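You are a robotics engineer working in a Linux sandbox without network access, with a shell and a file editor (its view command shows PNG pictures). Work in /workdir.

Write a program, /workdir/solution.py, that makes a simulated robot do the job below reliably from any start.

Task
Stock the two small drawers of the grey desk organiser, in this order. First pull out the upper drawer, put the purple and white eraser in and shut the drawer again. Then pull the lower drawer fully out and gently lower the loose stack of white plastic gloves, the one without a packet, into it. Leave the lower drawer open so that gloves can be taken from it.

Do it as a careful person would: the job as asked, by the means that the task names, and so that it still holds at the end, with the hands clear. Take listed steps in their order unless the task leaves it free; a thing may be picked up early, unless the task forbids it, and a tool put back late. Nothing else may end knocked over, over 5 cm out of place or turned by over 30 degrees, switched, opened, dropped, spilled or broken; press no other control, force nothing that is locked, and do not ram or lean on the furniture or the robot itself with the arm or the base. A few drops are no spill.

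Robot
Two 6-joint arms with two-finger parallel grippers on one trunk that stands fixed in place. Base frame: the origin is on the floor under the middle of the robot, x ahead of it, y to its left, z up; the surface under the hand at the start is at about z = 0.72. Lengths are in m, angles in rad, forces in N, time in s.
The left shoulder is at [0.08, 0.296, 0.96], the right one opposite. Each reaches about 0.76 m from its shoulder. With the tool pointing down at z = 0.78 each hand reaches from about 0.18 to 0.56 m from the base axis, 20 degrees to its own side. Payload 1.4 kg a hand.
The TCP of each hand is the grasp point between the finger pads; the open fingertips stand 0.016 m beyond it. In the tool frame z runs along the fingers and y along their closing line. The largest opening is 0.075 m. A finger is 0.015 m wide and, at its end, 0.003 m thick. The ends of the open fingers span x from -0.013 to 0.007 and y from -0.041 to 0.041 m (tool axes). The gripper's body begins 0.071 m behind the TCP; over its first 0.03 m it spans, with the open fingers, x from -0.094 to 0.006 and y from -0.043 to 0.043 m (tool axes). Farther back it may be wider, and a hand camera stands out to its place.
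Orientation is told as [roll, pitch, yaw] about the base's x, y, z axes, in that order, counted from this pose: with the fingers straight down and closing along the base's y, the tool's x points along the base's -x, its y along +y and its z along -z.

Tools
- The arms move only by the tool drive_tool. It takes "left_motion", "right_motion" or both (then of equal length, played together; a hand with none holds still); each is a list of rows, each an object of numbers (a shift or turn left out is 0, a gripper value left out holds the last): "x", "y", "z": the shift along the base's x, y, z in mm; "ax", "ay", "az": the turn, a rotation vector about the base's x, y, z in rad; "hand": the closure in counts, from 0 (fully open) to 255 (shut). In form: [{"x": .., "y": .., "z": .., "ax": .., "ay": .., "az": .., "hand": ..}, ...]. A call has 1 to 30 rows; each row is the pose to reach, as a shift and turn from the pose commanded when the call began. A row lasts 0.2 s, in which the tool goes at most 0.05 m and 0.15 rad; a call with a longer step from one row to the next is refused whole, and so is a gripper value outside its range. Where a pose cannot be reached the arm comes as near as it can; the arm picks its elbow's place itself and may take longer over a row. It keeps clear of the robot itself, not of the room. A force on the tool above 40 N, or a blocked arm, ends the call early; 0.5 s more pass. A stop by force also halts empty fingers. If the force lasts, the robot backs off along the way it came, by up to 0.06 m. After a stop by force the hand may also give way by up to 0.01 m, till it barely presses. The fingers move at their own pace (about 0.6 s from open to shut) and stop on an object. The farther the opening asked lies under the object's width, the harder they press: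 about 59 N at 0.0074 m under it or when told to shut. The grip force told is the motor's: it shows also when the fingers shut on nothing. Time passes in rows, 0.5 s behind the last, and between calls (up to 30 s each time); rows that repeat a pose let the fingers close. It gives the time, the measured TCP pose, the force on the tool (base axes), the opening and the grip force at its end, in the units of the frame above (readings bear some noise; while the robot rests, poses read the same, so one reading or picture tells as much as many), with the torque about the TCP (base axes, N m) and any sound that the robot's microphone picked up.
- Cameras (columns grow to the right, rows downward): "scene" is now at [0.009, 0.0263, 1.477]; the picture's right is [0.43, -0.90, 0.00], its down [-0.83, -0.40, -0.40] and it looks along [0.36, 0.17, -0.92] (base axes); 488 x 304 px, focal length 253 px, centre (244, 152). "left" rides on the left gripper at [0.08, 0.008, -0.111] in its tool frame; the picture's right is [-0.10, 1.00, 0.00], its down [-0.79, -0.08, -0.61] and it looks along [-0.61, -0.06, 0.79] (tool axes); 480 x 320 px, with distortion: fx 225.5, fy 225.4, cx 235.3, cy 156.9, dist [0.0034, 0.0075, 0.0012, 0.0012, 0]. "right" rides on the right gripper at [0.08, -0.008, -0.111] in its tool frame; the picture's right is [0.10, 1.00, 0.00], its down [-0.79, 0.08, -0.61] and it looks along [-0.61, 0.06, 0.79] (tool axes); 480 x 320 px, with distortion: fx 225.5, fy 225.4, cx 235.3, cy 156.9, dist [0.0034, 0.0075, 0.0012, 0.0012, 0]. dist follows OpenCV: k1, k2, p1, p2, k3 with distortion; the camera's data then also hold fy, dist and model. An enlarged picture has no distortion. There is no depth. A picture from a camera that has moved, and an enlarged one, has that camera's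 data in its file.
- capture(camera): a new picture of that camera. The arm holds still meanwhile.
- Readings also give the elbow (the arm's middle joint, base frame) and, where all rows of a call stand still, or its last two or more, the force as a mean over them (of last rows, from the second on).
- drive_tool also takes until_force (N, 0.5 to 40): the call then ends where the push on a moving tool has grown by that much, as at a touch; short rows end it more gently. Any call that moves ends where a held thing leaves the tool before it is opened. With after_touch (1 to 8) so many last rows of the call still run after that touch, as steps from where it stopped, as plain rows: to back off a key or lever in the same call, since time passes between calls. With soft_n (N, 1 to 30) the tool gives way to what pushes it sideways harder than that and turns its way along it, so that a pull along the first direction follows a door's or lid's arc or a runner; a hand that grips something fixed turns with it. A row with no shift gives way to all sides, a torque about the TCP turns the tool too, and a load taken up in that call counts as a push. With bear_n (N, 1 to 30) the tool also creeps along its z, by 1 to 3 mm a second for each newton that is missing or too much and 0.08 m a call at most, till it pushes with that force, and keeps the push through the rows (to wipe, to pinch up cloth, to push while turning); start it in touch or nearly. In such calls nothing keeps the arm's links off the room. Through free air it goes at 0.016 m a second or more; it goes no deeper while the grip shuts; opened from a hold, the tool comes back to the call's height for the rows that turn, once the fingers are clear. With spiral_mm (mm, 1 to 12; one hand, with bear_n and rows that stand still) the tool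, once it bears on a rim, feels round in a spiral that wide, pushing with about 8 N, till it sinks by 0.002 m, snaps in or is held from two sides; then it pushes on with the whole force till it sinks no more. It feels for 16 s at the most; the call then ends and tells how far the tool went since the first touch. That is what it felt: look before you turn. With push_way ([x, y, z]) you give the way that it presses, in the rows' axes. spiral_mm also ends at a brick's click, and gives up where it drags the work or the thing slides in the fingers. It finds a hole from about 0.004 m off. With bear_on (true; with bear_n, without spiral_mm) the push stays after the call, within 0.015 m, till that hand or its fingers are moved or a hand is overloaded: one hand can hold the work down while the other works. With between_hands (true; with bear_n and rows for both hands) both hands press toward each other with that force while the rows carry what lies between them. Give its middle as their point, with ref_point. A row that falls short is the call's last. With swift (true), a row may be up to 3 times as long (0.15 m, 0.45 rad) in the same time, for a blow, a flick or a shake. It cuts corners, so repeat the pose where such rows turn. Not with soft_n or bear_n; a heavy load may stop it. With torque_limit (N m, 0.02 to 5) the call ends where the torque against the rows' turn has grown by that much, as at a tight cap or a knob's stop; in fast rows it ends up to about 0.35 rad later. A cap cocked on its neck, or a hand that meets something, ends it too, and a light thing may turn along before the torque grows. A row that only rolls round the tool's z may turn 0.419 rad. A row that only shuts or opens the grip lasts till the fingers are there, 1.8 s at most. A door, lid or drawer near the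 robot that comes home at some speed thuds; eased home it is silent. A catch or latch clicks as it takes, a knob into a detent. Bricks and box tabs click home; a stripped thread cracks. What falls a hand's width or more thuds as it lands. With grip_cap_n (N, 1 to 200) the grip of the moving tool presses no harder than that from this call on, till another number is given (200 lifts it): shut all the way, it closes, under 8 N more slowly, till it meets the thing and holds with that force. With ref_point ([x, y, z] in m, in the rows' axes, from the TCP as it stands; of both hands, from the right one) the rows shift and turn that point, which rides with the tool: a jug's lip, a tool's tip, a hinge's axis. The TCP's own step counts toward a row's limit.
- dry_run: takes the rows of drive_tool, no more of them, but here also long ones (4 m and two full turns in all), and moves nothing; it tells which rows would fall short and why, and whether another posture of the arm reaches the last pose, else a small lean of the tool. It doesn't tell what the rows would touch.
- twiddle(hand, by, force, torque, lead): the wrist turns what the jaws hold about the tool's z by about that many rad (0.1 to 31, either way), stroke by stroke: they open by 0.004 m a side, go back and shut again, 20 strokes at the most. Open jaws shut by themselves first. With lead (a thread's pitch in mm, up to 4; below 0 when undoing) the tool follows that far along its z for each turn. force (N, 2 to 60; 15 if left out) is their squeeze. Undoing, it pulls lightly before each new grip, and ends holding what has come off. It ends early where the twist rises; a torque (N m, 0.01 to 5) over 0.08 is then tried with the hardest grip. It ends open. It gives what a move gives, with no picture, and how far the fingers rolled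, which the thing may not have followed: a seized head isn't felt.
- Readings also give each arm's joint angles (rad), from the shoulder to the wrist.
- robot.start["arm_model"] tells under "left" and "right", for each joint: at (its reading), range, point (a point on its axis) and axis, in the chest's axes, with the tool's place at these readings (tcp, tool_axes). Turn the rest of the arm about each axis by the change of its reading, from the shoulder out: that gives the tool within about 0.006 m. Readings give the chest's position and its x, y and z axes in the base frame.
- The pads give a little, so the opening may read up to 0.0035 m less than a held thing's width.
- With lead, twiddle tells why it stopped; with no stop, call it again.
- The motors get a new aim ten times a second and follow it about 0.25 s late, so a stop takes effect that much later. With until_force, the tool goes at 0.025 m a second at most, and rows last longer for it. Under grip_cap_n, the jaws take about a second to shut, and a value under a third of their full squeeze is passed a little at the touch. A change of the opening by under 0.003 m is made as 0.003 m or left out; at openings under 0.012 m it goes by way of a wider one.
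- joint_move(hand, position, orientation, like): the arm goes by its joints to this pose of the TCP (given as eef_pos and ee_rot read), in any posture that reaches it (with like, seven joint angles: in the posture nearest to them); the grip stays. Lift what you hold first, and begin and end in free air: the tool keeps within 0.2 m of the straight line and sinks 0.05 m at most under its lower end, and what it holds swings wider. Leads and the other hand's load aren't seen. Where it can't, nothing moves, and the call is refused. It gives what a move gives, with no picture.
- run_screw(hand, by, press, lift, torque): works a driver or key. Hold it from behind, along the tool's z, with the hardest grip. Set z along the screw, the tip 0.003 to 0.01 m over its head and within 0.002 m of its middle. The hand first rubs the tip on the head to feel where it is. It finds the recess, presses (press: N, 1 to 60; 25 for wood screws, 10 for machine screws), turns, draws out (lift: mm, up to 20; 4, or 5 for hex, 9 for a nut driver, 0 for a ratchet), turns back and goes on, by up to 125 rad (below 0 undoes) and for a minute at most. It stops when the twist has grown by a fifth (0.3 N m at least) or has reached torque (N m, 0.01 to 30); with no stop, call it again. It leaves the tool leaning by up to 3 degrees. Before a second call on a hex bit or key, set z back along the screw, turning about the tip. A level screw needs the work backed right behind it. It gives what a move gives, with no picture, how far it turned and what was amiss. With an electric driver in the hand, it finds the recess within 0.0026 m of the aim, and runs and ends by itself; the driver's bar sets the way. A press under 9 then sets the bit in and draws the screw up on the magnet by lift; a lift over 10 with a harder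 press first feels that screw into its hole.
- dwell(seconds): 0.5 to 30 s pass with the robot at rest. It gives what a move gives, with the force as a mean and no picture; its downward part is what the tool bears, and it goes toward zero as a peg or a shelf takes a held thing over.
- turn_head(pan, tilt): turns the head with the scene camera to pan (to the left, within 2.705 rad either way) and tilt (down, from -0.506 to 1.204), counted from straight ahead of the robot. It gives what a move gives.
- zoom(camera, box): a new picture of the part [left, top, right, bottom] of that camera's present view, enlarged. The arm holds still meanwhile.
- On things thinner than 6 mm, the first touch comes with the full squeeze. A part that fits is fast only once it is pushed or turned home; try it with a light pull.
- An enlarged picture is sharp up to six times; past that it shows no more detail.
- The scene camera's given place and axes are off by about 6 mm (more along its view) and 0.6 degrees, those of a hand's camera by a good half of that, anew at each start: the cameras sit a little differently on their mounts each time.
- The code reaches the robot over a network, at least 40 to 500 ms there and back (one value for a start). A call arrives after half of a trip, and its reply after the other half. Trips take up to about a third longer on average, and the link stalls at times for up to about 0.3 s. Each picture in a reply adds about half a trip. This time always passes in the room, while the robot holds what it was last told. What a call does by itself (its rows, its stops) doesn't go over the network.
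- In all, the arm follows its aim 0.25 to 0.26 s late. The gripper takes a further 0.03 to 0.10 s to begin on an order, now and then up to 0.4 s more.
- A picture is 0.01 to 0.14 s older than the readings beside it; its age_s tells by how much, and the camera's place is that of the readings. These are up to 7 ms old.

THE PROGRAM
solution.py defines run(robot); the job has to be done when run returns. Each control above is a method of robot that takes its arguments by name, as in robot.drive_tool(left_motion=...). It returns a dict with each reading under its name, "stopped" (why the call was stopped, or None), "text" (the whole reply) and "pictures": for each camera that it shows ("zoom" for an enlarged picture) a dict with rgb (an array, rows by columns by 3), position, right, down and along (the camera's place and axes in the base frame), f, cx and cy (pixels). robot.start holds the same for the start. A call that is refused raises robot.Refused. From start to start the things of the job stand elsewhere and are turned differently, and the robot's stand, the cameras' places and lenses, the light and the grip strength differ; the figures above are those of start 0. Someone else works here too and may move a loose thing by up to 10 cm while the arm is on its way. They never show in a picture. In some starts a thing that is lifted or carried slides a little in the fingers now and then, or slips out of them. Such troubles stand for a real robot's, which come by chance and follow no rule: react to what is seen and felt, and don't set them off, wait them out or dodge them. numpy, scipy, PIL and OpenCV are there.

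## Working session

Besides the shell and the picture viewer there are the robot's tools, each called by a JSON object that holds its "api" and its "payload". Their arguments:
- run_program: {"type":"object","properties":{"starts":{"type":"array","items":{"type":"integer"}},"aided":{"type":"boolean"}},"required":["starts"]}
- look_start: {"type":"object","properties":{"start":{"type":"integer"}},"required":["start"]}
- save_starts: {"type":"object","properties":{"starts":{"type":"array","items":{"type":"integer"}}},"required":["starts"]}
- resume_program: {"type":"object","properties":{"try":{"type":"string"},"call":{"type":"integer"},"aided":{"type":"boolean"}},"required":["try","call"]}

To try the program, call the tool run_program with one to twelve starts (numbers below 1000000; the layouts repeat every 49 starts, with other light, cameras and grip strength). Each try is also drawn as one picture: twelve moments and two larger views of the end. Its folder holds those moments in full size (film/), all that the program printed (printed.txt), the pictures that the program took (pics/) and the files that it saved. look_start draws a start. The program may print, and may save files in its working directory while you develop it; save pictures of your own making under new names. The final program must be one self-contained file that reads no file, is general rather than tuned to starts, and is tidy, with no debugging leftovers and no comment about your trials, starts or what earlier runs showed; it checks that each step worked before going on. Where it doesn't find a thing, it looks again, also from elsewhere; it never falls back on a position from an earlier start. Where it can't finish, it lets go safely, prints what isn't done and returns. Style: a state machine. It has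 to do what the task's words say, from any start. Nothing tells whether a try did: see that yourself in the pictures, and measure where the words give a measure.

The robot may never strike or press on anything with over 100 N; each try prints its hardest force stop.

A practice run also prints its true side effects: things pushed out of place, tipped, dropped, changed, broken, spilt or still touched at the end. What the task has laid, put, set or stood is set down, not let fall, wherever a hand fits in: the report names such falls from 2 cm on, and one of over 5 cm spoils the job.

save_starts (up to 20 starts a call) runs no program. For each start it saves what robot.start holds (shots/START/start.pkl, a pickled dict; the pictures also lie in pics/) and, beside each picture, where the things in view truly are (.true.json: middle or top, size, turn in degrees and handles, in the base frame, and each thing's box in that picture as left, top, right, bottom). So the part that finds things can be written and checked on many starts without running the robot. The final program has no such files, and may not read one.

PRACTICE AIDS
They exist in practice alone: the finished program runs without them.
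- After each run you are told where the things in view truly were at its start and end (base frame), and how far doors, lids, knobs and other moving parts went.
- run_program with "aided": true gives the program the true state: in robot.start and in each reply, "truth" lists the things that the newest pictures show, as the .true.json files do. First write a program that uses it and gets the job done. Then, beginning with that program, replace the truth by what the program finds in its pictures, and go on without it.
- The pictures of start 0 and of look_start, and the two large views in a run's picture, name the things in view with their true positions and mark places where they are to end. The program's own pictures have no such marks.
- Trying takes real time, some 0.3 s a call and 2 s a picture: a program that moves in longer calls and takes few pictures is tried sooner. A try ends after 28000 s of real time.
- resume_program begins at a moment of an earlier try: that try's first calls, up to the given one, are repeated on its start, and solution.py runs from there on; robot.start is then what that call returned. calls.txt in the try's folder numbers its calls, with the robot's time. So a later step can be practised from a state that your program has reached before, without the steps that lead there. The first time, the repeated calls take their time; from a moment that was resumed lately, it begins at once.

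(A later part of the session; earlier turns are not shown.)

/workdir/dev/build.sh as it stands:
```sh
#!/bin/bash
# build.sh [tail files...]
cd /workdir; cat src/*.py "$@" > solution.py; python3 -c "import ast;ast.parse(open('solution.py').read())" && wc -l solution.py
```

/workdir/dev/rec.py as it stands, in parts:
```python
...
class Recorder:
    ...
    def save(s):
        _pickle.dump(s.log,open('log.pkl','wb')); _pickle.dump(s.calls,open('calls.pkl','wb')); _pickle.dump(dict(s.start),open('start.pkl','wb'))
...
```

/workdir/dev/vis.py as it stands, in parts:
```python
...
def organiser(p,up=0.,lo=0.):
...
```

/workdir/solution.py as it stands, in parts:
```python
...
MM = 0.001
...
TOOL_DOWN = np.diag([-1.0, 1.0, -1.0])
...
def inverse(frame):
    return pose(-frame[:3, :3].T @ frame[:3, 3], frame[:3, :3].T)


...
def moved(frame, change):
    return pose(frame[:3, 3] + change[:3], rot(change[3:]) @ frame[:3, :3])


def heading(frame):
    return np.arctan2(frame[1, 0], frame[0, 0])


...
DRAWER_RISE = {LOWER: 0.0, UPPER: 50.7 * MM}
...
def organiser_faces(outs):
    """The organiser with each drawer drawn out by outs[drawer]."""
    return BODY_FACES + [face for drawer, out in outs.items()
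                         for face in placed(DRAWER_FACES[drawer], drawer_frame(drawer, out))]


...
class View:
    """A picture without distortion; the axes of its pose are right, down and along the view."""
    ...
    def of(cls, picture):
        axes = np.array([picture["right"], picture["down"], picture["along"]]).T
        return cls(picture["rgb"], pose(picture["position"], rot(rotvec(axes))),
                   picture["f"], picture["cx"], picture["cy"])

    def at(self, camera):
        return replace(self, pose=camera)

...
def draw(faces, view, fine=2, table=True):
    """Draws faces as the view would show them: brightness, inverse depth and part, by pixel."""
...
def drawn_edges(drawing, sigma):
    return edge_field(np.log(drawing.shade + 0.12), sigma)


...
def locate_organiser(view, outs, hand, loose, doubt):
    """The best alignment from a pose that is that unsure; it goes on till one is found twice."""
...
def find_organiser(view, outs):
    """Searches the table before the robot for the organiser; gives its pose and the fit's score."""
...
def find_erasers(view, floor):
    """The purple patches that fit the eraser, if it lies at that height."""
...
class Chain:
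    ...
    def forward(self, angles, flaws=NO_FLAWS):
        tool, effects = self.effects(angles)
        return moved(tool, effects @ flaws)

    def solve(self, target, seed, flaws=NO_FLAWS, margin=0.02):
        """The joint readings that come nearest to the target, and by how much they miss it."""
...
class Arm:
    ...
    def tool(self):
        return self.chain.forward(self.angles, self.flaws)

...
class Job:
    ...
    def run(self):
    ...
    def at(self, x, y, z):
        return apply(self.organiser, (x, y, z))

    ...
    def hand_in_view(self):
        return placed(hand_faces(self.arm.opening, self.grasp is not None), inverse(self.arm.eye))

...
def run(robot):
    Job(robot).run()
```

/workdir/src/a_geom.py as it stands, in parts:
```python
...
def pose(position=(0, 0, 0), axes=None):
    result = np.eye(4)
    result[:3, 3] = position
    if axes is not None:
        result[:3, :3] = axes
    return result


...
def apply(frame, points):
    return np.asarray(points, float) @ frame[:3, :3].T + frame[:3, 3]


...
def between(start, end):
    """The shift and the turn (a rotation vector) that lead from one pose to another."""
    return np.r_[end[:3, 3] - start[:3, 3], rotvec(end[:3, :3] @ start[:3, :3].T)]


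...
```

```bash
cd /workdir; cat src/e_arm.py
```

```text
# ---------------------------------------------------------------------------------------------
# The arm
# ---------------------------------------------------------------------------------------------

# The flaws that part an arm's readings from the truth, with how large they may be and how much
# they change with the posture: six joint angles, the hand's shift and turn on the wrist, and the
# stand's shift and turn against the organiser.
FLAW_UNITS = np.repeat([DEG, MM, DEG, MM, DEG], [6, 3, 3, 3, 1])
FLAW_SIZES = FLAW_UNITS * (0.8, 0.8, 0.8, 3, 1, 0.5, 5, 2, 9, 0.4, 0.4, 2.5, 10, 10, 2, 1.5)
FLAW_DRIFT = FLAW_UNITS * (0.3, 0.2, 0.2, 0.4, 0.4, 0.4, 0, 0, 0, 0, 0, 0, 2, 2, 1, 0.4)
NO_FLAWS = np.zeros(16)


def damped_step(jacobian, error):
    damping = (1e-6 + 0.3 * error @ error) * np.eye(6)
    return np.linalg.solve(jacobian.T @ jacobian + damping, jacobian.T @ error)


class Chain:
    """The kinematics of an arm's six turning joints."""

    def __init__(self, model, chest):
        self.joints = [i for i, (low, high) in enumerate(model["range"]) if high > low]
        self.home = np.array(model["at"])[self.joints]
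        self.low, self.high = np.array(model["range"])[self.joints].T
        self.low[2] = 0.45      # short of the straight elbow
        self.points = apply(chest, model["point"])[self.joints]
        axes = np.array(model["axis"])[self.joints] @ chest[:3, :3].T
        self.axes = axes / np.linalg.norm(axes, axis=1, keepdims=True)
        self.crosses = [np.cross(np.eye(3), axis) for axis in self.axes]
        self.tool = chest @ pose(model["tcp"], rot(rotvec(np.array(model["tool_axes"]).T)))

    def unfold(self, angles):
        """The tool's pose, and a point on each joint's axis and that axis."""
        frame, points, axes = np.eye(4), [], []
        for angle, point, axis, cross in zip(angles - self.home, self.points, self.axes, self.crosses):
            points.append(apply(frame, point))
            axes.append(frame[:3, :3] @ axis)
            turn = np.eye(3) + np.sin(angle) * cross + (1 - np.cos(angle)) * cross @ cross
            frame = frame @ pose(point - turn @ point, turn)
        return frame @ self.tool, np.array(points), np.array(axes)

    def jacobian(self, angles):
        tool, points, axes = self.unfold(angles)
        return tool, np.vstack([np.cross(axes, tool[:3, 3] - points).T, axes.T])

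    def effects(self, angles):
        """The tool's pose, and how it moves with each flaw: of the joints, the hand, the stand."""
        tool, jacobian = self.jacobian(angles)
        stand = np.eye(6)[:, [0, 1, 2, 5]]
        stand[:2, 3] = 0.2 - tool[1, 3], tool[0, 3] - 0.6
        return tool, np.hstack([jacobian, np.kron(np.eye(2), tool[:3, :3]), stand])

    def forward(self, angles, flaws=NO_FLAWS):
        tool, effects = self.effects(angles)
        return moved(tool, effects @ flaws)

    def solve(self, target, seed, flaws=NO_FLAWS, margin=0.02):
        """The joint readings that come nearest to the target, and by how much they miss it."""
        angles, weights = np.array(seed, float), np.array([1, 1, 1, 0.15, 0.15, 0.15])
        low, high = self.low + margin, self.high - margin
        for _ in range(40):
            tool, effects = self.effects(angles)
            error = between(moved(tool, effects @ flaws), target) * weights
            jacobian, before = effects[:, :6] * weights[:, None], angles
            step = damped_step(jacobian, error)
            at_limit = np.where(step < 0, angles <= low, angles >= high)
            if at_limit.any():
                step = damped_step(jacobian * ~at_limit, error)
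            angles = np.clip(angles + step / max(1, norm(step) / 0.5), low, high)
            if norm(angles - before) < 1e-4:
                break
        return angles, norm(error)

    def clears_body(self, angles):
        """Whether the wrist and the hand stay off the block that carries the shoulders."""
        tool, points, _ = self.unfold(angles)
        (x, y, z), hand = points[3], apply(tool, hand_points(0.0))
        return ((x + 0.7 * (z - 0.89) > 0.205 or abs(y) > 0.45)
                and not ((hand[:, 0] < 0.18) & (np.abs(hand[:, 1]) < 0.43) & (hand[:, 2] < 0.89)).any())


def read_pose(reading, side):
    turn = Rotation.from_euler("xyz", reading[side + "_ee_rot"]).as_matrix()
    return pose(reading[side + "_eef_pos"], turn @ TOOL_DOWN)


class Trouble(Exception):
    """A step did not go as it should."""


class Arm:
    """Moves a hand to true poses, in spite of the play and the bending of its joints."""

    PLAY = np.array([4, 10, 7.5, 7, 6, 6]) * 1e-3
    STIFFNESS = np.array([80, 80, 80, 10, 10, 10])      # N m a rad

    def __init__(self, robot, side):
        start = robot.start
        self.robot, self.side = robot, side
        self.chain = Chain(start["arm_model"][side], pose(start["chest position"]))
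        self.forget_flaws()
        self.lead = np.zeros(6)     # commanded joint angles less the read ones
        self.note(start)
        self.corrected_at = self.angles
        self.lens = View.of(start["pictures"][side])
        self.mount = inverse(read_pose(start, side)) @ self.lens.pose
        self.eye = self.mount       # the camera in the tool frame: as told, and as measured

    def forget_flaws(self):
        self.flaws, self.covariance = NO_FLAWS, np.diag(FLAW_SIZES ** 2)

    def note(self, reading):
        self.opening = reading[self.side + "_width"]
        seed = np.array(reading[self.side + "_joint angles"])[self.chain.joints]
        self.angles = self.chain.solve(read_pose(reading, self.side), seed, margin=-1)[0]

    @property
    def tool(self):
        return self.chain.forward(self.angles, self.flaws)

    @property
    def tip(self):
        return apply(self.tool, TIP)

    @property
    def doubt(self):
        """About how far off the tool's place may be."""
        effects = self.chain.effects(self.angles)[1][:3]
        return 3 * MM + np.sqrt(np.trace(effects @ self.covariance @ effects.T) / 3)

    def correct(self, seen):
        """Learns the flaws from the pose at which the tool is truly seen (a Kalman filter)."""
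        tool, effects = self.chain.effects(self.angles)
        drift = min(1, 0.15 + norm(self.angles - self.corrected_at))
        prior = self.covariance + np.diag(FLAW_DRIFT ** 2) * drift
        noise = np.diag(np.repeat([0.2 * MM, 0.06 * DEG], 3) ** 2)
        gain = prior @ effects.T @ np.linalg.inv(effects @ prior @ effects.T + noise)
        self.flaws = self.flaws + gain @ (between(tool, seen) - effects @ self.flaws)
        self.covariance, self.corrected_at = prior - gain @ effects @ prior, self.angles

    def distance_to(self, tool):
        return norm(apply(tool, TIP) - self.tip)

    def bearing(self, point):
        """The way from the shoulder to the point, seen from above."""
        x, y, _ = point - self.chain.points[0]
        return np.arctan2(y, x)

    def posture(self, tool, margin=0.02):
        return self.chain.solve(tool, [self.bearing(tool[:3, 3]), 0.8, 1.5, 0.7, 1.57, 0], self.flaws, margin)

    def reaches(self, *tools, margin=0.07):
        postures = (self.posture(tool, margin) for tool in tools)
        return all(miss < 0.3 * MM and self.chain.clears_body(angles) for angles, miss in postures)

    def hides(self, view):
        """The part of a view from afar that the arm may cover."""
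        joints = [*self.chain.unfold(self.angles)[1], self.tip]
        mask = np.zeros(view.rgb.shape[:2], np.uint8)
        for point in np.concatenate([np.linspace(*link, 12) for link in zip(joints, joints[1:])]):
            depth = apply(inverse(view.pose), point)[2]
            if depth > 0.1:
                cv2.circle(mask, tuple(map(int, view.project(point))), int(0.05 * view.f / depth), 1, -1)
        return mask > 0

    def look(self, box=None):
        """A picture from the hand's camera, with the camera's true pose as far as it is known."""
        box = box or (0, 0, *self.lens.rgb.shape[1::-1])
        view = View.of(self.robot.zoom(camera=self.side, box=list(box))["pictures"]["zoom"])
        angles = self.chain.solve(view.pose @ inverse(self.mount), self.angles, margin=-1)[0]
        self.lead = np.clip(self.lead + self.angles - angles, -self.PLAY, self.PLAY)
        self.angles = angles
        return view.at(self.tool @ self.eye)

    def box_round(self, points):
        return self.lens.at(self.tool @ self.eye).box_round(points)

    def send(self, changes, opening=None, **options):
        """One call of the drive."""
        rows = [dict(zip(("x", "y", "z", "ax", "ay", "az"), map(float, np.r_[change[:3] / MM, change[3:]])))
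                for change in changes]
        if opening is not None:
            rows[0]["hand"] = int(round(255 * np.clip(1 - opening / MAX_OPENING, 0, 1)))
        reading = self.robot.drive_tool(**{self.side + "_motion": rows}, **options)
        self.note(reading)
        if reading["stopped"]:
            self.lead = np.zeros(6)
            raise Trouble(reading["stopped"])

    def release(self, opening):
        self.send([np.zeros(6)] * 2, opening)

    def grip(self, force):
        self.send([np.zeros(6)] * 2, 0.0, grip_cap_n=force)
        return self.opening

    def touch_down(self):
        """Lowers the fingertips until they bear lightly on what is under them."""
        for _ in range(3):
            before = self.tip
            self.send([np.zeros(6)] * 8, bear_n=2, push_way=[0, 0, -1])
            self.lead = -self.PLAY * np.sign(self.chain.jacobian(self.angles)[1][2])
            if before[2] - self.tip[2] < 20 * MM:
                return
        raise Trouble("the fingertips found no table")

    @contextmanager
    def pressing(self, force):
        """Presses straight down: each joint is driven ahead by as much as that makes it yield."""
        tool, jacobian = self.chain.jacobian(self.angles)
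        change = between(tool, self.chain.forward(self.angles - force * jacobian[2] / self.STIFFNESS))
        shares = np.linspace(0.25, 1, 4)[:, None]
        self.send(shares * change)
        yield
        self.send(shares * -change)

    def follow(self, targets, opening=None):
        """Leads the tool through the poses, a row for each, with each joint driven past its play."""
        postures = [self.angles]
        for target in targets:
            wanted = self.chain.solve(target, postures[-1], self.flaws, 0.035)[0]
            change = between(self.chain.forward(postures[-1]), self.chain.forward(wanted))
            count = int(max(norm(change[:3]) / 0.035, norm(change[3:]) / 0.085)) + 1
            postures += list(np.linspace(postures[-1], wanted, count + 1)[1:])
        for first in range(1, len(postures), 30):
            angles, lead, changes = self.angles, self.lead, []
            origin = self.chain.forward(angles + lead)
            for wanted in postures[first:first + 30]:
                angles, lead = wanted, np.clip(lead + 6 * (wanted - angles), -self.PLAY, self.PLAY)
                changes.append(between(origin, self.chain.forward(angles + lead)))
            self.send(changes, opening)
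            self.lead = np.clip(angles + lead - self.angles, -self.PLAY, self.PLAY)
            if np.abs(angles - self.angles).max() > 0.1:
                raise Trouble("the arm fell short")

    def line(self, start, end, step):
        """Poses on a straight line; the tool turns the way its joints allow, and eases in."""
        first, last = self.posture(start)[0], self.posture(end)[0]
        change = between(start, end)
        count = int(max(norm(change[:3]) / step, norm(last - first) / 0.1, norm(change[3:]) / 0.08)) + 1
        shares = np.r_[np.arange(1, count), count - 0.4, count - 0.1, count] / count
        if norm(change[3:]) < 0.3:
            return [moved(start, change * share) for share in shares]
        return [pose(start[:3, 3] + change[:3] * share,
                     self.chain.forward(first + (last - first) * share, self.flaws)[:3, :3])
                for share in shares]

    def go(self, *targets, step=30 * MM, opening=None):
        """Moves straight from pose to pose, by that step a row."""
        corners = [self.tool, *targets]
        self.follow([row for leg in zip(corners, corners[1:]) for row in self.line(*leg, step)], opening)

    def shift(self, shift, step=30 * MM):
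        self.go(shifted(self.tool, shift), step=step)
```

```bash
cd /workdir; dev/build.sh dev/rec.py dev/main.py
```

```text
1721 solution.py
```

{"api": "run_program", "payload": {"starts": [6006]}}

```text
start 6006: the program ran to its end; ended at 257 s after 110 calls; force stops 0; side effects: none; picture: runs/029_start6006/film.png
truly, at the start (base frame, m): upper organiser drawer middle [0.745, 0.138, 0.789], slid to 0.0 (shut 0.0, open 0.145); eraser middle [0.473, 0.118, 0.726], turned 72.0 degrees; lower organiser drawer middle [0.745, 0.138, 0.739], slid to 0.0 (shut 0.0, open 0.145); loose stack of plastic gloves middle [0.503, -0.071, 0.723], its own corners [[0.436, -0.128, 0.722], [0.568, -0.131, 0.723], [0.559, 0.009, 0.723], [0.428, -0.011, 0.722]], 100% lying open
truly, at the end (base frame, m): upper organiser drawer middle [0.736, 0.143, 0.789], slid to 0.0 (shut 0.0, open 0.145); eraser middle [0.707, 0.144, 0.786], turned 179.0 degrees; lower organiser drawer middle [0.591, 0.146, 0.739], slid to 0.145 (shut 0.0, open 0.145); loose stack of plastic gloves middle [0.579, 0.147, 0.741], its own corners [[0.514, 0.106, 0.733], [0.636, 0.101, 0.744], [0.635, 0.189, 0.732], [0.519, 0.191, 0.731]], 82% lying open; lower drawer top [0.592, 0.146, 0.728], turned -91.0 degrees
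truly, parts that move: upper organiser drawer slides from 0 (shut) to 145 (open) mm: 0 at the start, 0 to 145 on the way, 0 at the end; lower organiser drawer slides from 0 (shut) to 145 (open) mm: 0 at the start, 0 to 145 on the way, 145 at the end
Done: the eraser is in the shut upper drawer and the gloves are in the open lower one.
```

```bash
cd /workdir; dev/build.sh; cmp solution.py final_candidate_1.py && echo same; cat runs/029_start6006/trace.txt | cut -c1-200
```

```text
1642 solution.py
same
== prepare call 0 t 0.0
== survey call 1 t 3.5
5   sheets [([-61, 667], 'a132 c0.76 p0.000'), ([-63, 411], 'a318 c0.00 p0.117'), ([-160, -203], 'a185 c0.00 p0.000')]
5 gloves ([-160.0, -203.0, 4.0], 4, 'a 185 cut 0.00')
5 erasers [([-187, -19, 0], 69, 22, 'mis 0.3')]
6 erasers [([-188, -19, 0], 72, 22, 'mis 0.3')]
9 fit 0.62 corr [ 3. -5. 10.] 6.1° tip [-147.8   -4.7  224.4] outs [0. 0.] 1.3s
== fetch_eraser call 9 t 15.8
12 erasers [([-183, -27, 0], 72, 22, 'mis 0.4')]
14 erasers [([-182, -26, 0], 72, 22, 'mis 0.4')]
16 touch_down [-180.3  -24.7    6.2] -> [-179.8  -24.1    5.2] w 44.1 tilt 22
17 grip [-179.8  -24.1    5.2] -> [-182.9  -24.     5. ] w 21.2 tilt 22
== move_eraser call 18 t 37.8
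22 touch_down [-203.3  171.8   10.4] -> [-202.1  171.9    2.8] w 21.2 tilt 21
23 release [-202.1  171.9    2.8] -> [-202.   174.2    2.8] w 33.1 tilt 21
== survey call 24 t 55.1
28   sheets [([-61, 667], 'a131 c0.76 p0.000'), ([-63, 411], 'a318 c0.00 p0.118'), ([-161, -203], 'a185 c0.00 p0.000')]
28 gloves ([-161.0, -203.0, 4.0], 4, 'a 185 cut 0.00')
28 erasers [([-203, 175, 0], -178, 22, 'mis 0.4')]
29 erasers [([-203, 175, 0], -179, 22, 'mis 0.2')]
== open_upper call 29 t 60.6
32 fit 0.73 corr [-4.  7. -3.] 0.6° tip [-53.7   6.6  99.3] outs [0. 0.] 0.6s
34 fit 0.69 corr [-1. -3.  0.] 0.2° tip [-25.9  -5.5 103.8] outs [0. 0.] 0.6s
37 grip [-4.9  1.4 97.7] -> [ -2.1   0.6 100.6] w 2.9 tilt 63
38 fit 0.70 corr [-3. -1. -0.] 0.5° tip [ -4.5  -1.3 100.6] outs [0. 0.] 0.7s
40 fit 0.65 corr [1. 1. 0.] 0.5° tip [-82.1  -2.  100.7] outs [77.  0.] 1.3s
42 fit 0.62 corr [-1. -1. -0.] 0.1° tip [-145.    -2.2  100.7] outs [139.7   0. ] 1.5s
43 release [-145.    -2.2  100.7] -> [-146.5   -1.4   99.6] w 14.8 tilt 64
45 fit 0.64 corr [ 0. -1. -0.] 0.1° tip [-174.8   -2.4  110.4] outs [139.7   0. ] 1.2s
== fetch_eraser call 45 t 96.2
48 erasers [([-208, 171, 0], -177, 22, 'mis 0.3')]
50 erasers [([-210, 169, 0], -177, 22, 'mis 0.2')]
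52 touch_down [-210.2  168.4    9.7] -> [-209.7  168.3    2.5] w 43.8 tilt 22
53 grip [-209.7  168.3    2.5] -> [-207.   169.2    2.5] w 21.2 tilt 22
== stow_eraser call 54 t 116.7
57 fit 0.55 corr [-6. -0. -6.] 1.0° tip [-93.3   1.7 124.6] outs [139.7   0. ] 1.2s
60 release [-86.5   2.2  62.5] -> [-84.6   2.2  62.2] w 33.9 tilt 21
62 erasers [([-84, 2, 59], 180, 22, 'mis 0.6'), ([-54, 0, 0], -180, 22, 'mis 2.6')]
== shut_upper call 62 t 133.6
65 fit 0.57 corr [11.  2.  3.] 0.6° tip [-181.5    0.1   85.5] outs [146.2   0. ] 2.0s
67 fit 0.56 corr [-1. -2. -0.] 0.2° tip [-175.2   -2.6   78.4] outs [146.8   0. ] 2.1s
71 fit 0.60 corr [ 1. -3. -1.] 0.5° tip [-18.8  -1.   73.6] outs [14.8  0. ] 1.4s
74 fit 0.72 corr [-1.  2. -1.] 0.6° tip [-30.    2.8  80.8] outs [-0.2  0. ] 0.6s
== open_lower call 74 t 169.2
77 fit 0.64 corr [-1. -1.  0.] 0.4° tip [-50.2  -1.6  58.7] outs [-0.2  0. ] 1.3s
79 fit 0.65 corr [-0. -2.  0.] 0.2° tip [-25.1  -3.   51.7] outs [-0.2  0. ] 1.3s
82 grip [-4.9 -1.8 46.8] -> [-2.1 -0.7 49.6] w 4.1 tilt 64
83 fit 0.60 corr [-1. -1. -0.] 0.3° tip [-2.5 -1.8 49.5] outs [-0.2  0. ] 1.2s
85 fit 0.61 corr [2. 1. 1.] 0.7° tip [-79.   -2.5  49.6] outs [-0.2 76.2] 1.4s
87 fit 0.62 corr [ 8. -1.  1.] 0.1° tip [-145.7   -2.6   49.7] outs [ -0.2 142.7] 1.4s
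88 release [-145.9   -2.6   49.7] -> [-146.6   -2.    48.7] w 14.8 tilt 64
90 fit 0.63 corr [ 1.  0. -0.] 0.2° tip [-175.5   -0.2   59.6] outs [ -0.2 142.8] 1.4s
94 fit 0.64 corr [ 3. -4. -3.] 1.2° tip [-185.7   -4.3  168.7] outs [  3.  145.8] 1.3s
== fetch_gloves call 94 t 211.5
96   sheets [([-143, -218], 'a188 c0.00 p0.000')]
96 gloves ([-143.0, -218.0, 4.0], 4, 'a 188 cut 0.00')
99 touch_down [-142.  -218.5   27.9] -> [-139.3 -221.3    8.6] w 75.1 tilt 35
101 grip [-141.7 -220.5    4.3] -> [-136.7 -225.9    4.3] w 7.8 tilt 34
== stow_gloves call 102 t 229.7
106 release [-66.5  -0.8  28.3] -> [-66.2  -1.2  26.5] w 30.4 tilt 34
== check_gloves call 107 t 248.6
109 fit 0.59 corr [2. 2. 0.] 0.4° tip [-189.2    3.9  170.2] outs [  3.3 145.4] 1.4s
109 folds 0.295 0.000
```

```bash
cd /workdir; cat > tmp/chk6006b.py <<'EOF'
import json, sys, numpy as np
from PIL import Image
sys.path.insert(0,'/workdir'); sys.dont_write_bytecode=True
import solution as S
def load(n):
    d=json.load(open(f'runs/028_start6006/pics/{n}_zoom.json'))
    d['rgb']=np.array(Image.open(f'runs/028_start6006/pics/{n}_zoom.png').convert('RGB'))
    return S.View.of(d)
outs={S.UPPER:0.137,S.LOWER:0.0}
org,score=S.find_organiser(load('086'),outs)
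floor=S.TABLE_Z+S.DRAWER_RISE[S.UPPER]+S.DRAWER_FLOOR_Z
v=load('079')
fit=S.locate_organiser(v.at(S.inverse(org)@v.pose),outs,[],[S.UPPER],0.015)
cam=org@fit.camera
rng=np.random.default_rng(0)
for k in range(30):
    d=np.r_[rng.normal(0,0.003,3),rng.normal(0,0.015,3)]
    w=v.at(S.moved(cam,d))
    a=S.find_erasers(w,floor)[0]; b=S.find_erasers(w,S.TABLE_Z)[0]
    print((d*1000).round(0),'drawer %.2f w%.0f yaw %d'%(a.misfit,a.width*1000,S.heading(a.pose)/S.DEG),'table %.2f'%b.misfit)
EOF
python3 tmp/chk6006b.py; cut -c1-60 runs/028_start8009/calls.txt | sed -n 1,60p | tr '\n' ';'; echo; ls runs/028_start8009/pics | grep png | tr '\n' ' '
```

```text
[ 0. -0.  2.  2. -8.  5.] drawer 0.30 w22 yaw 179 table 3.36
[  4.   3.  -2. -19.  -9.   1.] drawer 0.25 w22 yaw 179 table 3.11
[ -7.  -1.  -4. -11.  -8.  -5.] drawer 0.33 w22 yaw 179 table 2.99
[  1.   3.  -0.  20. -10.   5.] drawer 0.40 w22 yaw -178 table 3.23
[  3.   0.  -2. -14.  -7.   3.] drawer 0.28 w22 yaw 179 table 3.07
[-3. -1. -0.  8.  3.  5.] drawer 0.37 w22 yaw -179 table 3.05
[ -2.  -0.   2.  22. -19.  23.] drawer 0.46 w22 yaw -177 table 3.54
[ 4.  2.  1. -5. 22. 29.] drawer 0.44 w22 yaw -178 table 2.90
[  5.   4.   1. -18.  -0.  10.] drawer 0.24 w22 yaw -179 table 3.20
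[ -4.   1.   1.  10. -18. -10.] drawer 0.33 w22 yaw 178 table 3.44
[-1. -4.  5. -7.  5. -4.] drawer 0.31 w22 yaw 179 table 3.41
[  5.   4.   2. -33.   1.  10.] drawer 0.22 w22 yaw -179 table 3.25
[  3.  -2.   5. -20. -10.  14.] drawer 0.37 w22 yaw -179 table 3.63
[  0.   6.   1.  -9.  -6. -16.] drawer 0.26 w22 yaw 178 table 3.24
[ -4.   2.   2.  19. -11.  25.] drawer 0.42 w22 yaw -177 table 3.39
[ -1.   5.  -1. -11.   4.  15.] drawer 0.34 w22 yaw -179 table 2.99
[  0.  -2.  -4. -21.   8.  15.] drawer 0.49 w22 yaw -179 table 2.77
[ -0.  -3.   3. -19. -11.   9.] drawer 0.29 w22 yaw -179 table 3.45
[-7.  1. -2.  2. -1.  3.] drawer 0.35 w22 yaw -179 table 3.03
[ 2. -2.  4. 11. 13. 17.] drawer 0.33 w22 yaw -179 table 3.24
[  2.   3.   0. -21.  -2. -12.] drawer 0.23 w22 yaw 179 table 3.18
[ -4.   1.  -2. -15. -16.   4.] drawer 0.24 w22 yaw 179 table 3.22
[ 1.  4. -0. 16. 21. 17.] drawer 0.54 w22 yaw -178 table 2.86
[-7.  4.  1.  6.  6.  6.] drawer 0.33 w22 yaw -179 table 3.12
[  1.  -1.  -6.  -2. -12.  16.] drawer 0.41 w22 yaw -179 table 2.91
[ -1.   0.  -3.  -8.  -0. -22.] drawer 0.36 w22 yaw 178 table 2.96
[  1.  -0.  -4. -36.   8.  -4.] drawer 0.43 w22 yaw 179 table 2.81
[ -2.  -1.   5.  -1.   1. -22.] drawer 0.34 w22 yaw 178 table 3.47
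[ 5.  3.  3.  1. 14.  6.] drawer 0.31 w22 yaw -179 table 3.16
[  2.  -0.  -4.  15. -29.  -4.] drawer 0.36 w22 yaw -179 table 3.22
1 2.8 s drive_tool;2 6.8 s drive_tool;3 8.3 s turn_head;4 8.7 s capture;5 9.3 s zoom;6 11.1 s zoom;7 16.2 s drive_tool;8 16.6 s zoom;9 17.8 s zoom;10 25.4 s drive_tool;11 25.9 s zoom;12 28.9 s drive_tool;13 29.3 s zoom;14 32.4 s drive_tool;15 34.5 s drive_tool;16 36.8 s drive_tool;17 37.2 s zoom;18 41.6 s drive_tool;19 42.1 s zoom;20 46.7 s drive_tool;21 47.2 s zoom;22 50.4 s drive_tool;23 52.5 s drive_tool;24 52.9 s zoom;25 61.7 s drive_tool;26 64.4 s drive_tool;27 64.9 s zoom;28 67.6 s drive_tool;29 68.0 s zoom;30 69.6 s dwell;31 71.0 s drive_tool;32 73.3 s drive_tool;33 79.2 s drive_tool;34 80.6 s turn_head;35 81.0 s capture;36 81.7 s zoom;37 83.6 s zoom;38 90.6 s drive_tool;39 91.1 s zoom;40 93.7 s drive_tool;41 94.1 s zoom;42 96.9 s drive_tool;43 99.3 s drive_tool;44 101.9 s drive_tool;45 104.0 s drive_tool;46 111.1 s drive_tool;47 113.0 s drive_tool;48 113.4 s zoom;49 117.3 s drive_tool;50 119.9 s drive_tool;51 121.4 s drive_tool;52 123.8 s drive_tool;53 124.2 s zoom;54 126.0 s drive_tool;55 133.0 s drive_tool;56 135.8 s drive_tool;57 136.2 s zoom;58 139.8 s drive_tool;59 140.3 s zoom;60 144.3 s drive_tool;
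000_left.png 000_right.png 000_scene.png 005_scene.png 006_zoom.png 007_zoom.png 010_zoom.png 011_zoom.png 014_zoom.png 016_zoom.png 021_zoom.png 024_zoom.png 027_zoom.png 031_zoom.png 035_zoom.png 038_zoom.png 046_scene.png 047_zoom.png 048_zoom.png 051_zoom.png 053_zoom.png 063_zoom.png 070_zoom.png 075_zoom.png 077_zoom.png 083_zoom.png 087_zoom.png 091_zoom.png 093_zoom.png 098_zoom.png 100_zoom.png 103_zoom.png 106_zoom.png 111_zoom.png 114_zoom.png 116_zoom.png 129_zoom.png 
```

View /workdir/runs/028_start8009/film.png

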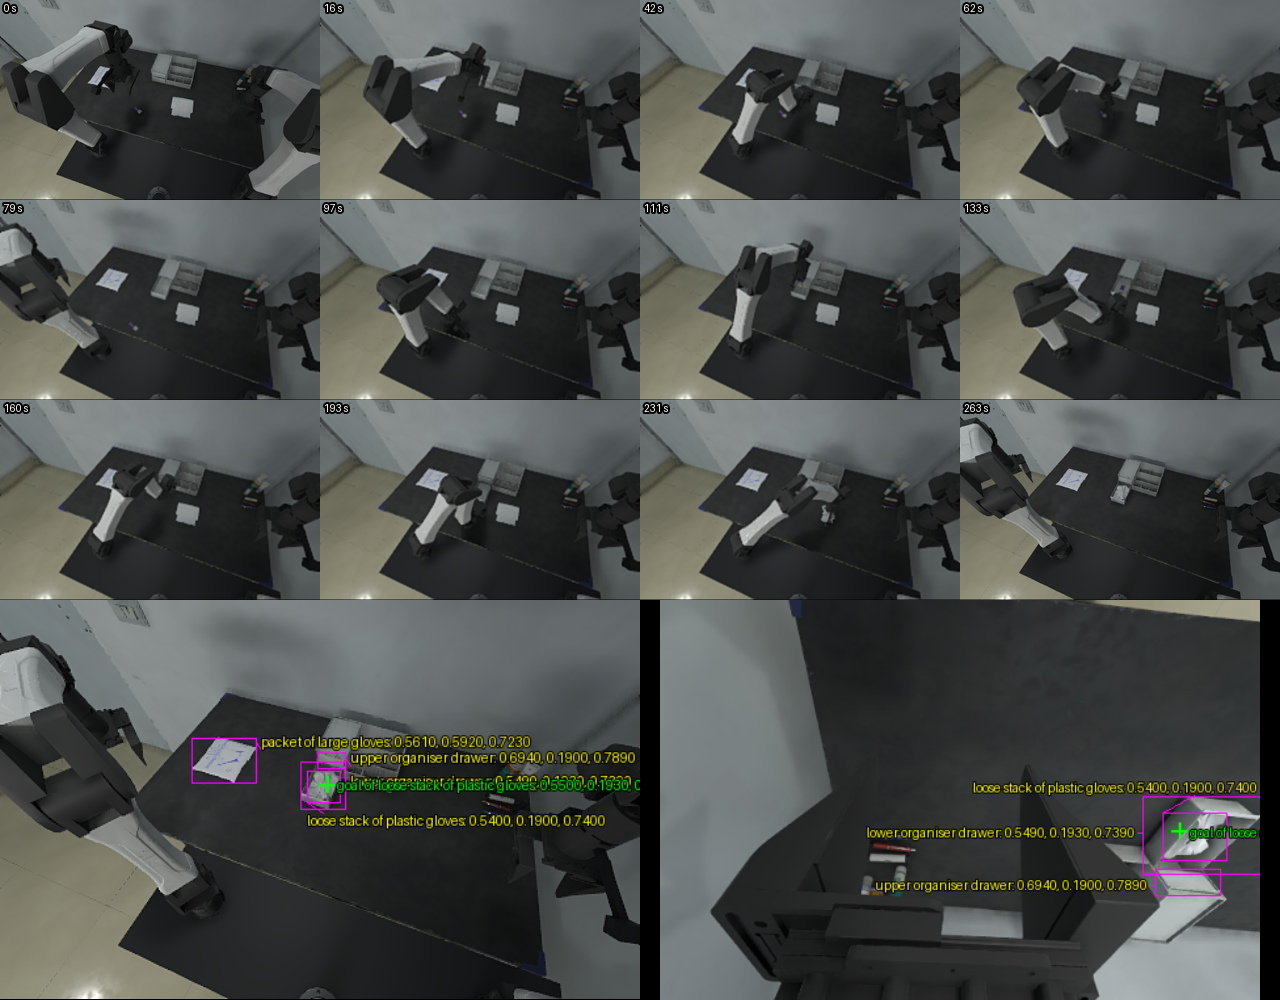

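```bash
cd /workdir; cat > tmp/chk6006c.py <<'EOF'
exec(open('tmp/chk6006b.py').read().split('rng=')[0])
d=S.between(cam,v.pose); print((d[:3]*1000).round(1),(d[3:]/S.DEG).round(1))
for s in np.linspace(0,1.2,13):
    w=v.at(S.moved(cam,d*s))
    a=S.find_erasers(w,floor)[0]; b=S.find_erasers(w,S.TABLE_Z)[0]
    print('%.1f'%s,'drawer %.2f w%.0f yaw %d'%(a.misfit,a.width*1000,S.heading(a.pose)/S.DEG),(S.apply(S.inverse(org),a.pose[:3,3])*1000).round(0),'table %.2f'%b.misfit)
EOF
python3 tmp/chk6006c.py
python3 -c "
from PIL import Image
ims=[Image.open(f'runs/028_start8009/pics/{n}_zoom.png').convert('RGB') for n in ('006','035','038','047')]
ims=[i.resize((720,int(720*i.height/i.width))) for i in ims]
H=max(i.height for i in ims)
o=Image.new('RGB',(1440,2*H))
for k,i in enumerate(ims): o.paste(i,((k%2)*720,(k//2)*H))
o.save('tmp/a.png'); print(o.size)
"
```

```text
[-5.9 12.4 -3.3] [ 4.   7.5 -3.9]
0.0 drawer 0.31 w22 yaw 179 [-82.  -0.  59.] table 3.13
0.1 drawer 0.44 w22 yaw 179 [-85.   1.  59.] table 2.94
0.2 drawer 0.62 w22 yaw 179 [-88.   2.  59.] table 2.76
0.3 drawer 0.82 w22 yaw 178 [-91.   4.  59.] table 2.59
0.4 drawer 1.03 w22 yaw 178 [-93.   6.  59.] table 2.43
0.5 drawer 1.23 w22 yaw 178 [-96.   7.  59.] table 2.27
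0.6 drawer 1.44 w22 yaw 177 [-99.   9.  59.] table 2.13
0.7 drawer 1.64 w22 yaw 177 [-102.   10.   59.] table 1.99
0.8 drawer 1.83 w22 yaw 177 [-82.  11.  59.] table 1.85
0.9 drawer 2.03 w22 yaw 176 [-85.  13.  59.] table 1.73
1.0 drawer 2.22 w22 yaw 176 [-88.  14.  59.] table 1.61
1.1 drawer 2.40 w22 yaw 175 [-91.  16.  59.] table 1.49
1.2 drawer 2.58 w22 yaw 175 [-94.  18.  59.] table 1.39
(1440, 960)
```

View /workdir/tmp/a.png

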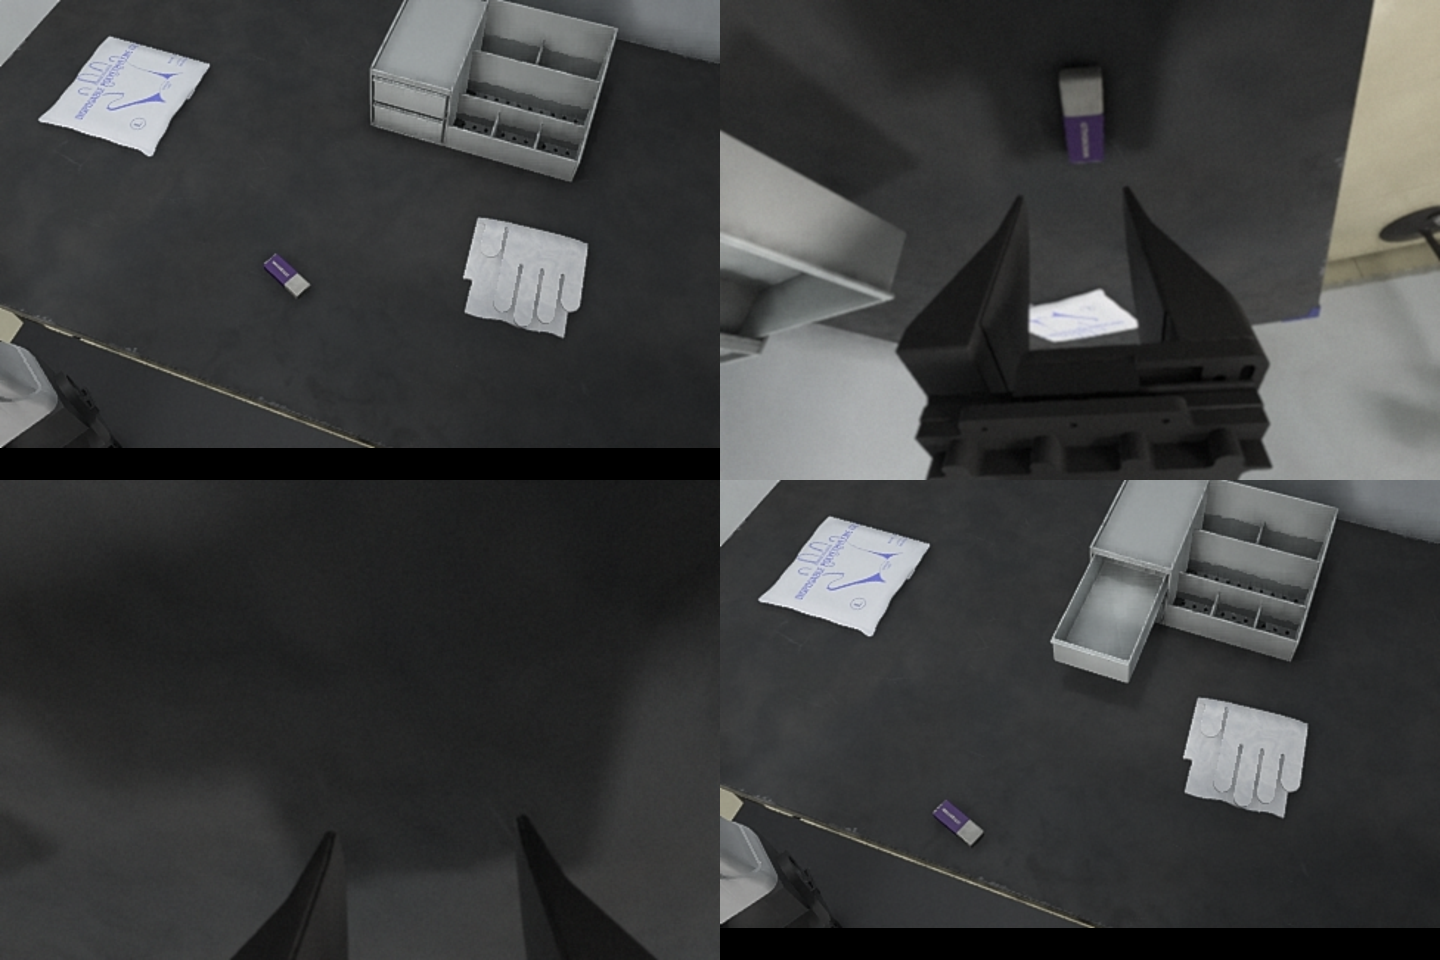

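```bash
cd /workdir; ls runs/028_start6006; sed -n 1,62p runs/028_start6006/calls.txt | tr '\n' ';'; echo; cat > tmp/replay.py <<'EOF'
import json, sys, glob, pickle, numpy as np
from PIL import Image
sys.path.insert(0,'/workdir'); sys.dont_write_bytecode=True
import solution as S
from scipy.spatial.transform import Rotation
np.set_printoptions(precision=1, suppress=True, linewidth=200)
D='runs/028_start6006'
names=[l.split()[3] for l in open(D+'/calls.txt') if l[0].isdigit()]
files=[f for f in sorted(glob.glob(D+'/pics/*.png')) if '/000_' not in f]
def load(f):
    d=json.load(open(f[:-3]+'json')); d['rgb']=np.array(Image.open(f).convert('RGB')); return d
class Fake:
    class Refused(Exception): pass
    def __init__(s):
        s.start=pickle.load(open('runs/029_start6006/start.pkl','rb')); s.n=0; s.k=0; s.width=0.075
        s.start['pictures']={k:load(f'{D}/pics/000_{k}.png') for k in ('left','right','scene')}
    def step(s,name):
        s.n+=1
        if names[s.n-1]!=name: raise SystemExit(f'diverged at {s.n}: {name} vs {names[s.n-1]}')
    def reading(s,side,tool,angles):
        full=np.zeros(7); full[job.arm.chain.joints]=angles
        return {side+'_eef_pos':tool[:3,3],side+'_ee_rot':Rotation.from_matrix(tool[:3,:3]@S.TOOL_DOWN.T).as_euler('xyz'),side+'_width':s.width if side=='left' else .075,side+'_joint angles':full,'stopped':None}
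    def drive_tool(s,left_motion=None,right_motion=None,**kw):
        s.step('drive_tool'); side='left' if left_motion else 'right'; rows=left_motion or right_motion
        arm=job.arm if left_motion else job.other_arm
        if 'hand' in rows[0]:
            s.width=0.075*(1-rows[0]['hand']/255)
            if 'grip_cap_n' in kw: s.width={20:.003,25:.0212,30:.0078}[kw['grip_cap_n']]
        o=arm.chain.forward(arm.angles); a=arm.angles
        for r in rows:
            t=S.moved(o,np.array([r['x']/1e3,r['y']/1e3,r['z']/1e3,r['ax'],r['ay'],r['az']])); a=arm.chain.solve(t,a,margin=-1)[0]
        if left_motion and names[s.n]=='zoom':
            t=S.View.of(load(files[s.k])).pose@S.inverse(arm.mount)
        return s.reading(side,t,a)
    def dwell(s,**kw): s.step('dwell'); return s.reading('left',job.arm.chain.forward(job.arm.angles),job.arm.angles)
    def turn_head(s,**kw): s.step('turn_head')
    def pic(s): s.k+=1; return load(files[s.k-1])
    def capture(s,**kw): s.step('capture'); return {'pictures':{'scene':s.pic()}}
    def zoom(s,**kw): s.step('zoom'); return {'pictures':{'zoom':s.pic()}}
robot=Fake(); job=S.Job(robot); MM=S.MM
lo=S.locate_organiser
def fit(view,outs,hand,loose,doubt):
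    f=lo(view,outs,hand,loose,doubt); t=job.organiser@f.camera@S.inverse(job.arm.eye); d=S.between(job.arm.tool,t)
    print(robot.n,files[robot.k-1][-12:],'fit %.2f'%f.score,'corr',np.round((S.apply(t,S.TIP)-job.arm.tip)/MM),d[3:]/S.DEG,'tip',S.apply(f.camera@S.inverse(job.arm.eye),S.TIP)/MM,'outs',np.array([f.outs[S.UPPER],f.outs[S.LOWER]])/MM,'doubt %.1f'%(doubt/MM),flush=True)
    pickle.dump((view,dict(outs),hand,loose,doubt,f),open('tmp/fit_%d.pkl'%robot.n,'wb'))
    return f
S.locate_organiser=fit
ei=job.erasers_in
def er(view):
    r=ei(view); print(robot.n,'erasers',[((S.apply(S.inverse(job.organiser),x.pose[:3,3])/MM).round().tolist(),'mis %.1f'%x.misfit) for x in r],flush=True); return r
job.erasers_in=er
job.run()
EOF
timeout 500 python3 tmp/replay.py
```

```text
calls.txt
film
film.png
pics
printed.txt
solution.py
1 3.5 s drive_tool;2 7.8 s drive_tool;3 9.0 s turn_head;4 9.3 s capture;5 9.5 s zoom;6 11.0 s zoom;7 15.9 s drive_tool;8 16.1 s zoom;9 16.8 s zoom;10 25.9 s drive_tool;11 27.1 s drive_tool;12 27.3 s zoom;13 29.6 s drive_tool;14 29.8 s zoom;15 32.2 s drive_tool;16 34.5 s drive_tool;17 37.0 s drive_tool;18 38.8 s drive_tool;19 45.6 s drive_tool;20 48.9 s drive_tool;21 50.8 s drive_tool;22 53.0 s drive_tool;23 54.4 s drive_tool;24 56.2 s drive_tool;25 60.6 s drive_tool;26 61.9 s turn_head;27 62.1 s capture;28 62.3 s zoom;29 63.7 s zoom;30 70.8 s drive_tool;31 74.7 s drive_tool;32 74.8 s zoom;33 77.6 s drive_tool;34 77.8 s zoom;35 80.6 s drive_tool;36 82.5 s drive_tool;37 84.5 s drive_tool;38 84.7 s zoom;39 88.5 s drive_tool;40 88.7 s zoom;41 93.0 s drive_tool;42 93.2 s zoom;43 96.1 s drive_tool;44 98.0 s drive_tool;45 98.2 s zoom;46 106.2 s drive_tool;47 106.4 s zoom;48 108.4 s drive_tool;49 108.6 s zoom;50 111.2 s drive_tool;51 113.5 s drive_tool;52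 115.8 s drive_tool;53 117.7 s drive_tool;54 124.5 s drive_tool;55 125.4 s drive_tool;56 125.5 s zoom;57 129.1 s drive_tool;58 131.6 s drive_tool;59 132.9 s drive_tool;60 135.0 s drive_tool;61 135.1 s zoom;62 136.4 s dwell;
5 erasers [([-187.0, -19.0, 0.0], 'mis 0.3')]
6 erasers [([-188.0, -19.0, 0.0], 'mis 0.3')]
9 011_zoom.png fit 0.62 corr [ 4. -5. 11.] [-4.3 -2.8  2.9] tip [-146.4   -4.3  226.2] outs [0. 0.] doubt 17.3
12 erasers [([-183.0, -28.0, 0.0], 'mis 0.4')]
14 erasers [([-183.0, -28.0, 0.0], 'mis 0.5')]diverged at 25: turn_head vs drive_tool
```

```bash
cd /workdir; python3 - <<'EOF'
s=open('tmp/replay.py').read()
s=s.replace("        if names[s.n-1]!=name: raise SystemExit(f'diverged at {s.n}: {name} vs {names[s.n-1]}')\n","        if s.k>24: raise SystemExit('enough')\n")
s=s.replace("        if left_motion and names[s.n]=='zoom':\n            t=S.View.of(load(files[s.k])).pose@S.inverse(arm.mount)\n","")
s=s.replace("print(robot.n,'erasers'","print(robot.n,files[robot.k-1][-12:],'erasers'")
open('tmp/replay.py','w').write(s)
EOF
timeout 500 python3 tmp/replay.py
```

```text
5 006_zoom.png erasers [([-187.0, -19.0, 0.0], 'mis 0.3')]
6 007_zoom.png erasers [([-188.0, -19.0, 0.0], 'mis 0.3')]
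9 011_zoom.png fit 0.62 corr [ 4. -5. 11.] [-4.3 -2.8  2.9] tip [-146.4   -4.3  226.2] outs [0. 0.] doubt 17.3
12 015_zoom.png erasers [([-183.0, -28.0, 0.0], 'mis 0.4')]
14 017_zoom.png erasers [([-183.0, -28.0, 0.0], 'mis 0.5')]
27 037_zoom.png erasers [([-206.0, 175.0, 0.0], 'mis 0.2')]
28 038_zoom.png erasers [([-206.0, 175.0, 0.0], 'mis 0.2')]
31 042_zoom.png fit 0.72 corr [-6.  8. -2.] [ 0.3 -0.1  0.5] tip [-54.5   6.  101.1] outs [0. 0.] doubt 8.1
33 045_zoom.png fit 0.70 corr [-1. -3. -0.] [-0.1  0.  -0.2] tip [-26.6  -4.2 102.7] outs [0. 0.] doubt 3.4
37 050_zoom.png fit 0.70 corr [-3. -1. -0.] [0.  0.  0.7] tip [ -4.   -0.3 100.6] outs [0. 0.] doubt 3.3
39 052_zoom.png fit 0.64 corr [2. 1. 0.] [0.2 0.  0.4] tip [-80.7  -0.9 100.7] outs [76.2  0. ] doubt 3.8
41 055_zoom.png fit 0.62 corr [-1. -0. -0.] [ 0.  -0.1 -0. ] tip [-145.    -1.1  100.7] outs [140.1   0. ] doubt 3.6
44 059_zoom.png fit 0.64 corr [-0. -1. -1.] [-0.1 -0.   0. ] tip [-177.2   -0.7  106. ] outs [140.6   0. ] doubt 3.4
46 062_zoom.png erasers [([-210.0, 171.0, 0.0], 'mis 0.4')]
48 064_zoom.png erasers [([-211.0, 169.0, 0.0], 'mis 0.2')]
54 073_zoom.png fit 0.55 corr [-5. -1. -4.] [-1.1 -0.4 -0.1] tip [-92.9  -0.1 129.8] outs [140.6   0. ] doubt 5.8
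59 079_zoom.png erasers [([-81.0, 5.0, 0.0], 'mis 1.6'), ([-104.0, 6.0, 59.0], 'mis 1.9')]
Trouble while putting the eraser in: the eraser isn't seen in the drawer.
66 086_zoom.png erasers [([-85.0, 0.0, 59.0], 'mis 0.3'), ([-35.0, 12.0, 0.0], 'mis 0.4')]
67 087_zoom.png erasers [([-85.0, 1.0, 59.0], 'mis 0.2'), ([-35.0, 12.0, 0.0], 'mis 0.5')]
70 091_zoom.png fit 0.58 corr [3. 3. 1.] [ 0.4 -0.1  0.5] tip [-186.2    0.6   84.7] outs [141.1   0. ] doubt 4.9
72 093_zoom.png fit 0.63 corr [-1. -2.  0.] [-0.   0.1 -0.3] tip [-168.3   -4.3   85.7] outs [141.1   0. ] doubt 3.2enough
```

```bash
cd /workdir; python3 - <<'EOF'
s=open('tmp/replay.py').read()
s=s.replace("    r=ei(view);","    pickle.dump((view,job.organiser,dict(job.outs),job.hand_in_view()),open('tmp/er_%s.pkl'%files[robot.k-1][-12:-9],'wb'))\n    r=ei(view);").replace("s.k>24","s.k>21")
open('tmp/replay.py','w').write(s)
EOF
timeout 500 python3 tmp/replay.py >/dev/null 2>&1
cat > tmp/d.py <<'EOF'
import sys,pickle,numpy as np,cv2
sys.path.insert(0,'/workdir'); sys.dont_write_bytecode=True
import solution as S
from PIL import Image
np.set_printoptions(precision=1, suppress=True, linewidth=200)
view,O,outs,hand=pickle.load(open('tmp/er_079.pkl','rb'))
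floor=S.TABLE_Z+S.DRAWER_RISE[S.UPPER]+S.DRAWER_FLOOR_Z
local=view.at(S.inverse(O)@view.pose)
f=S.locate_organiser(local,outs,hand,[],0.004)
d=S.between(local.pose,f.camera); print('refit',f.score,d[:3]*1000,d[3:]/S.DEG)
caught=[]
fe=S.fit_eraser
def spy(v,p,fl): caught.append(p); return fe(v,p,fl)
S.fit_eraser=spy
tiles=[]
for v in (view,view.at(O@f.camera)):
    e=S.find_erasers(v,floor)[0]; print(e.misfit,S.apply(S.inverse(O),e.pose[:3,3])*1000)
    K=3; im=cv2.resize(np.clip(v.rgb*1.4,0,255).astype(np.uint8),None,fx=K,fy=K,interpolation=cv2.INTER_CUBIC)
    dr=S.draw(S.organiser_faces(outs),v.at(S.inverse(O)@v.pose))
    ed=(S.drawn_edges(dr,0.6)**2).sum(2); ed=cv2.resize(ed.astype(np.float32),im.shape[1::-1])
    im[ed>0.5*np.percentile(ed[ed>0],80)]=(im[ed>0.5*np.percentile(ed[ed>0],80)]*0.6+np.array([100,0,0])).astype(np.uint8)
    c,_=cv2.findContours(cv2.resize(caught[-1].astype(np.uint8),None,fx=K,fy=K,interpolation=0),cv2.RETR_EXTERNAL,cv2.CHAIN_APPROX_NONE)
    cv2.drawContours(im,c,-1,(0,255,0),1)
    tiles.append(im[:200*K,120*K:360*K])
Image.fromarray(np.hstack(tiles)).save('tmp/a.png')
EOF
python3 tmp/d.py; sed -n 1,56p src/d_find.py | tail -22
```

```text
refit 0.586519408004878 [ 7.6 -3.3 11.8] [-1.  -4.  -0.2]
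1.9244468635829748 [-104.     5.8   58.7]
0.26856001038966176 [-83.3  -0.8  58.7]
        if fit.score > best[1]:
            best = (settled(seed, fit.camera), fit.score)
        if fit.score > 0.55:
            break
    return best


def true_colours(view):
    """Red, green and blue without the camera's colour cast; most of the room is grey."""
    rgb = blur(view.rgb.astype(np.float32), 0.6) + 1
    cast = np.median((rgb / rgb.mean(2, keepdims=True)).reshape(-1, 3), axis=0)
    return np.moveaxis(rgb / cast, 2, 0)


def patches(mask, least):
    count, labels, stats, _ = cv2.connectedComponentsWithStats(mask.astype(np.uint8))
    return [labels == label for label in range(1, count) if stats[label, cv2.CC_STAT_AREA] >= least]


def pixels_of(patch):
    return np.argwhere(patch)[:, ::-1] + 0.5
```

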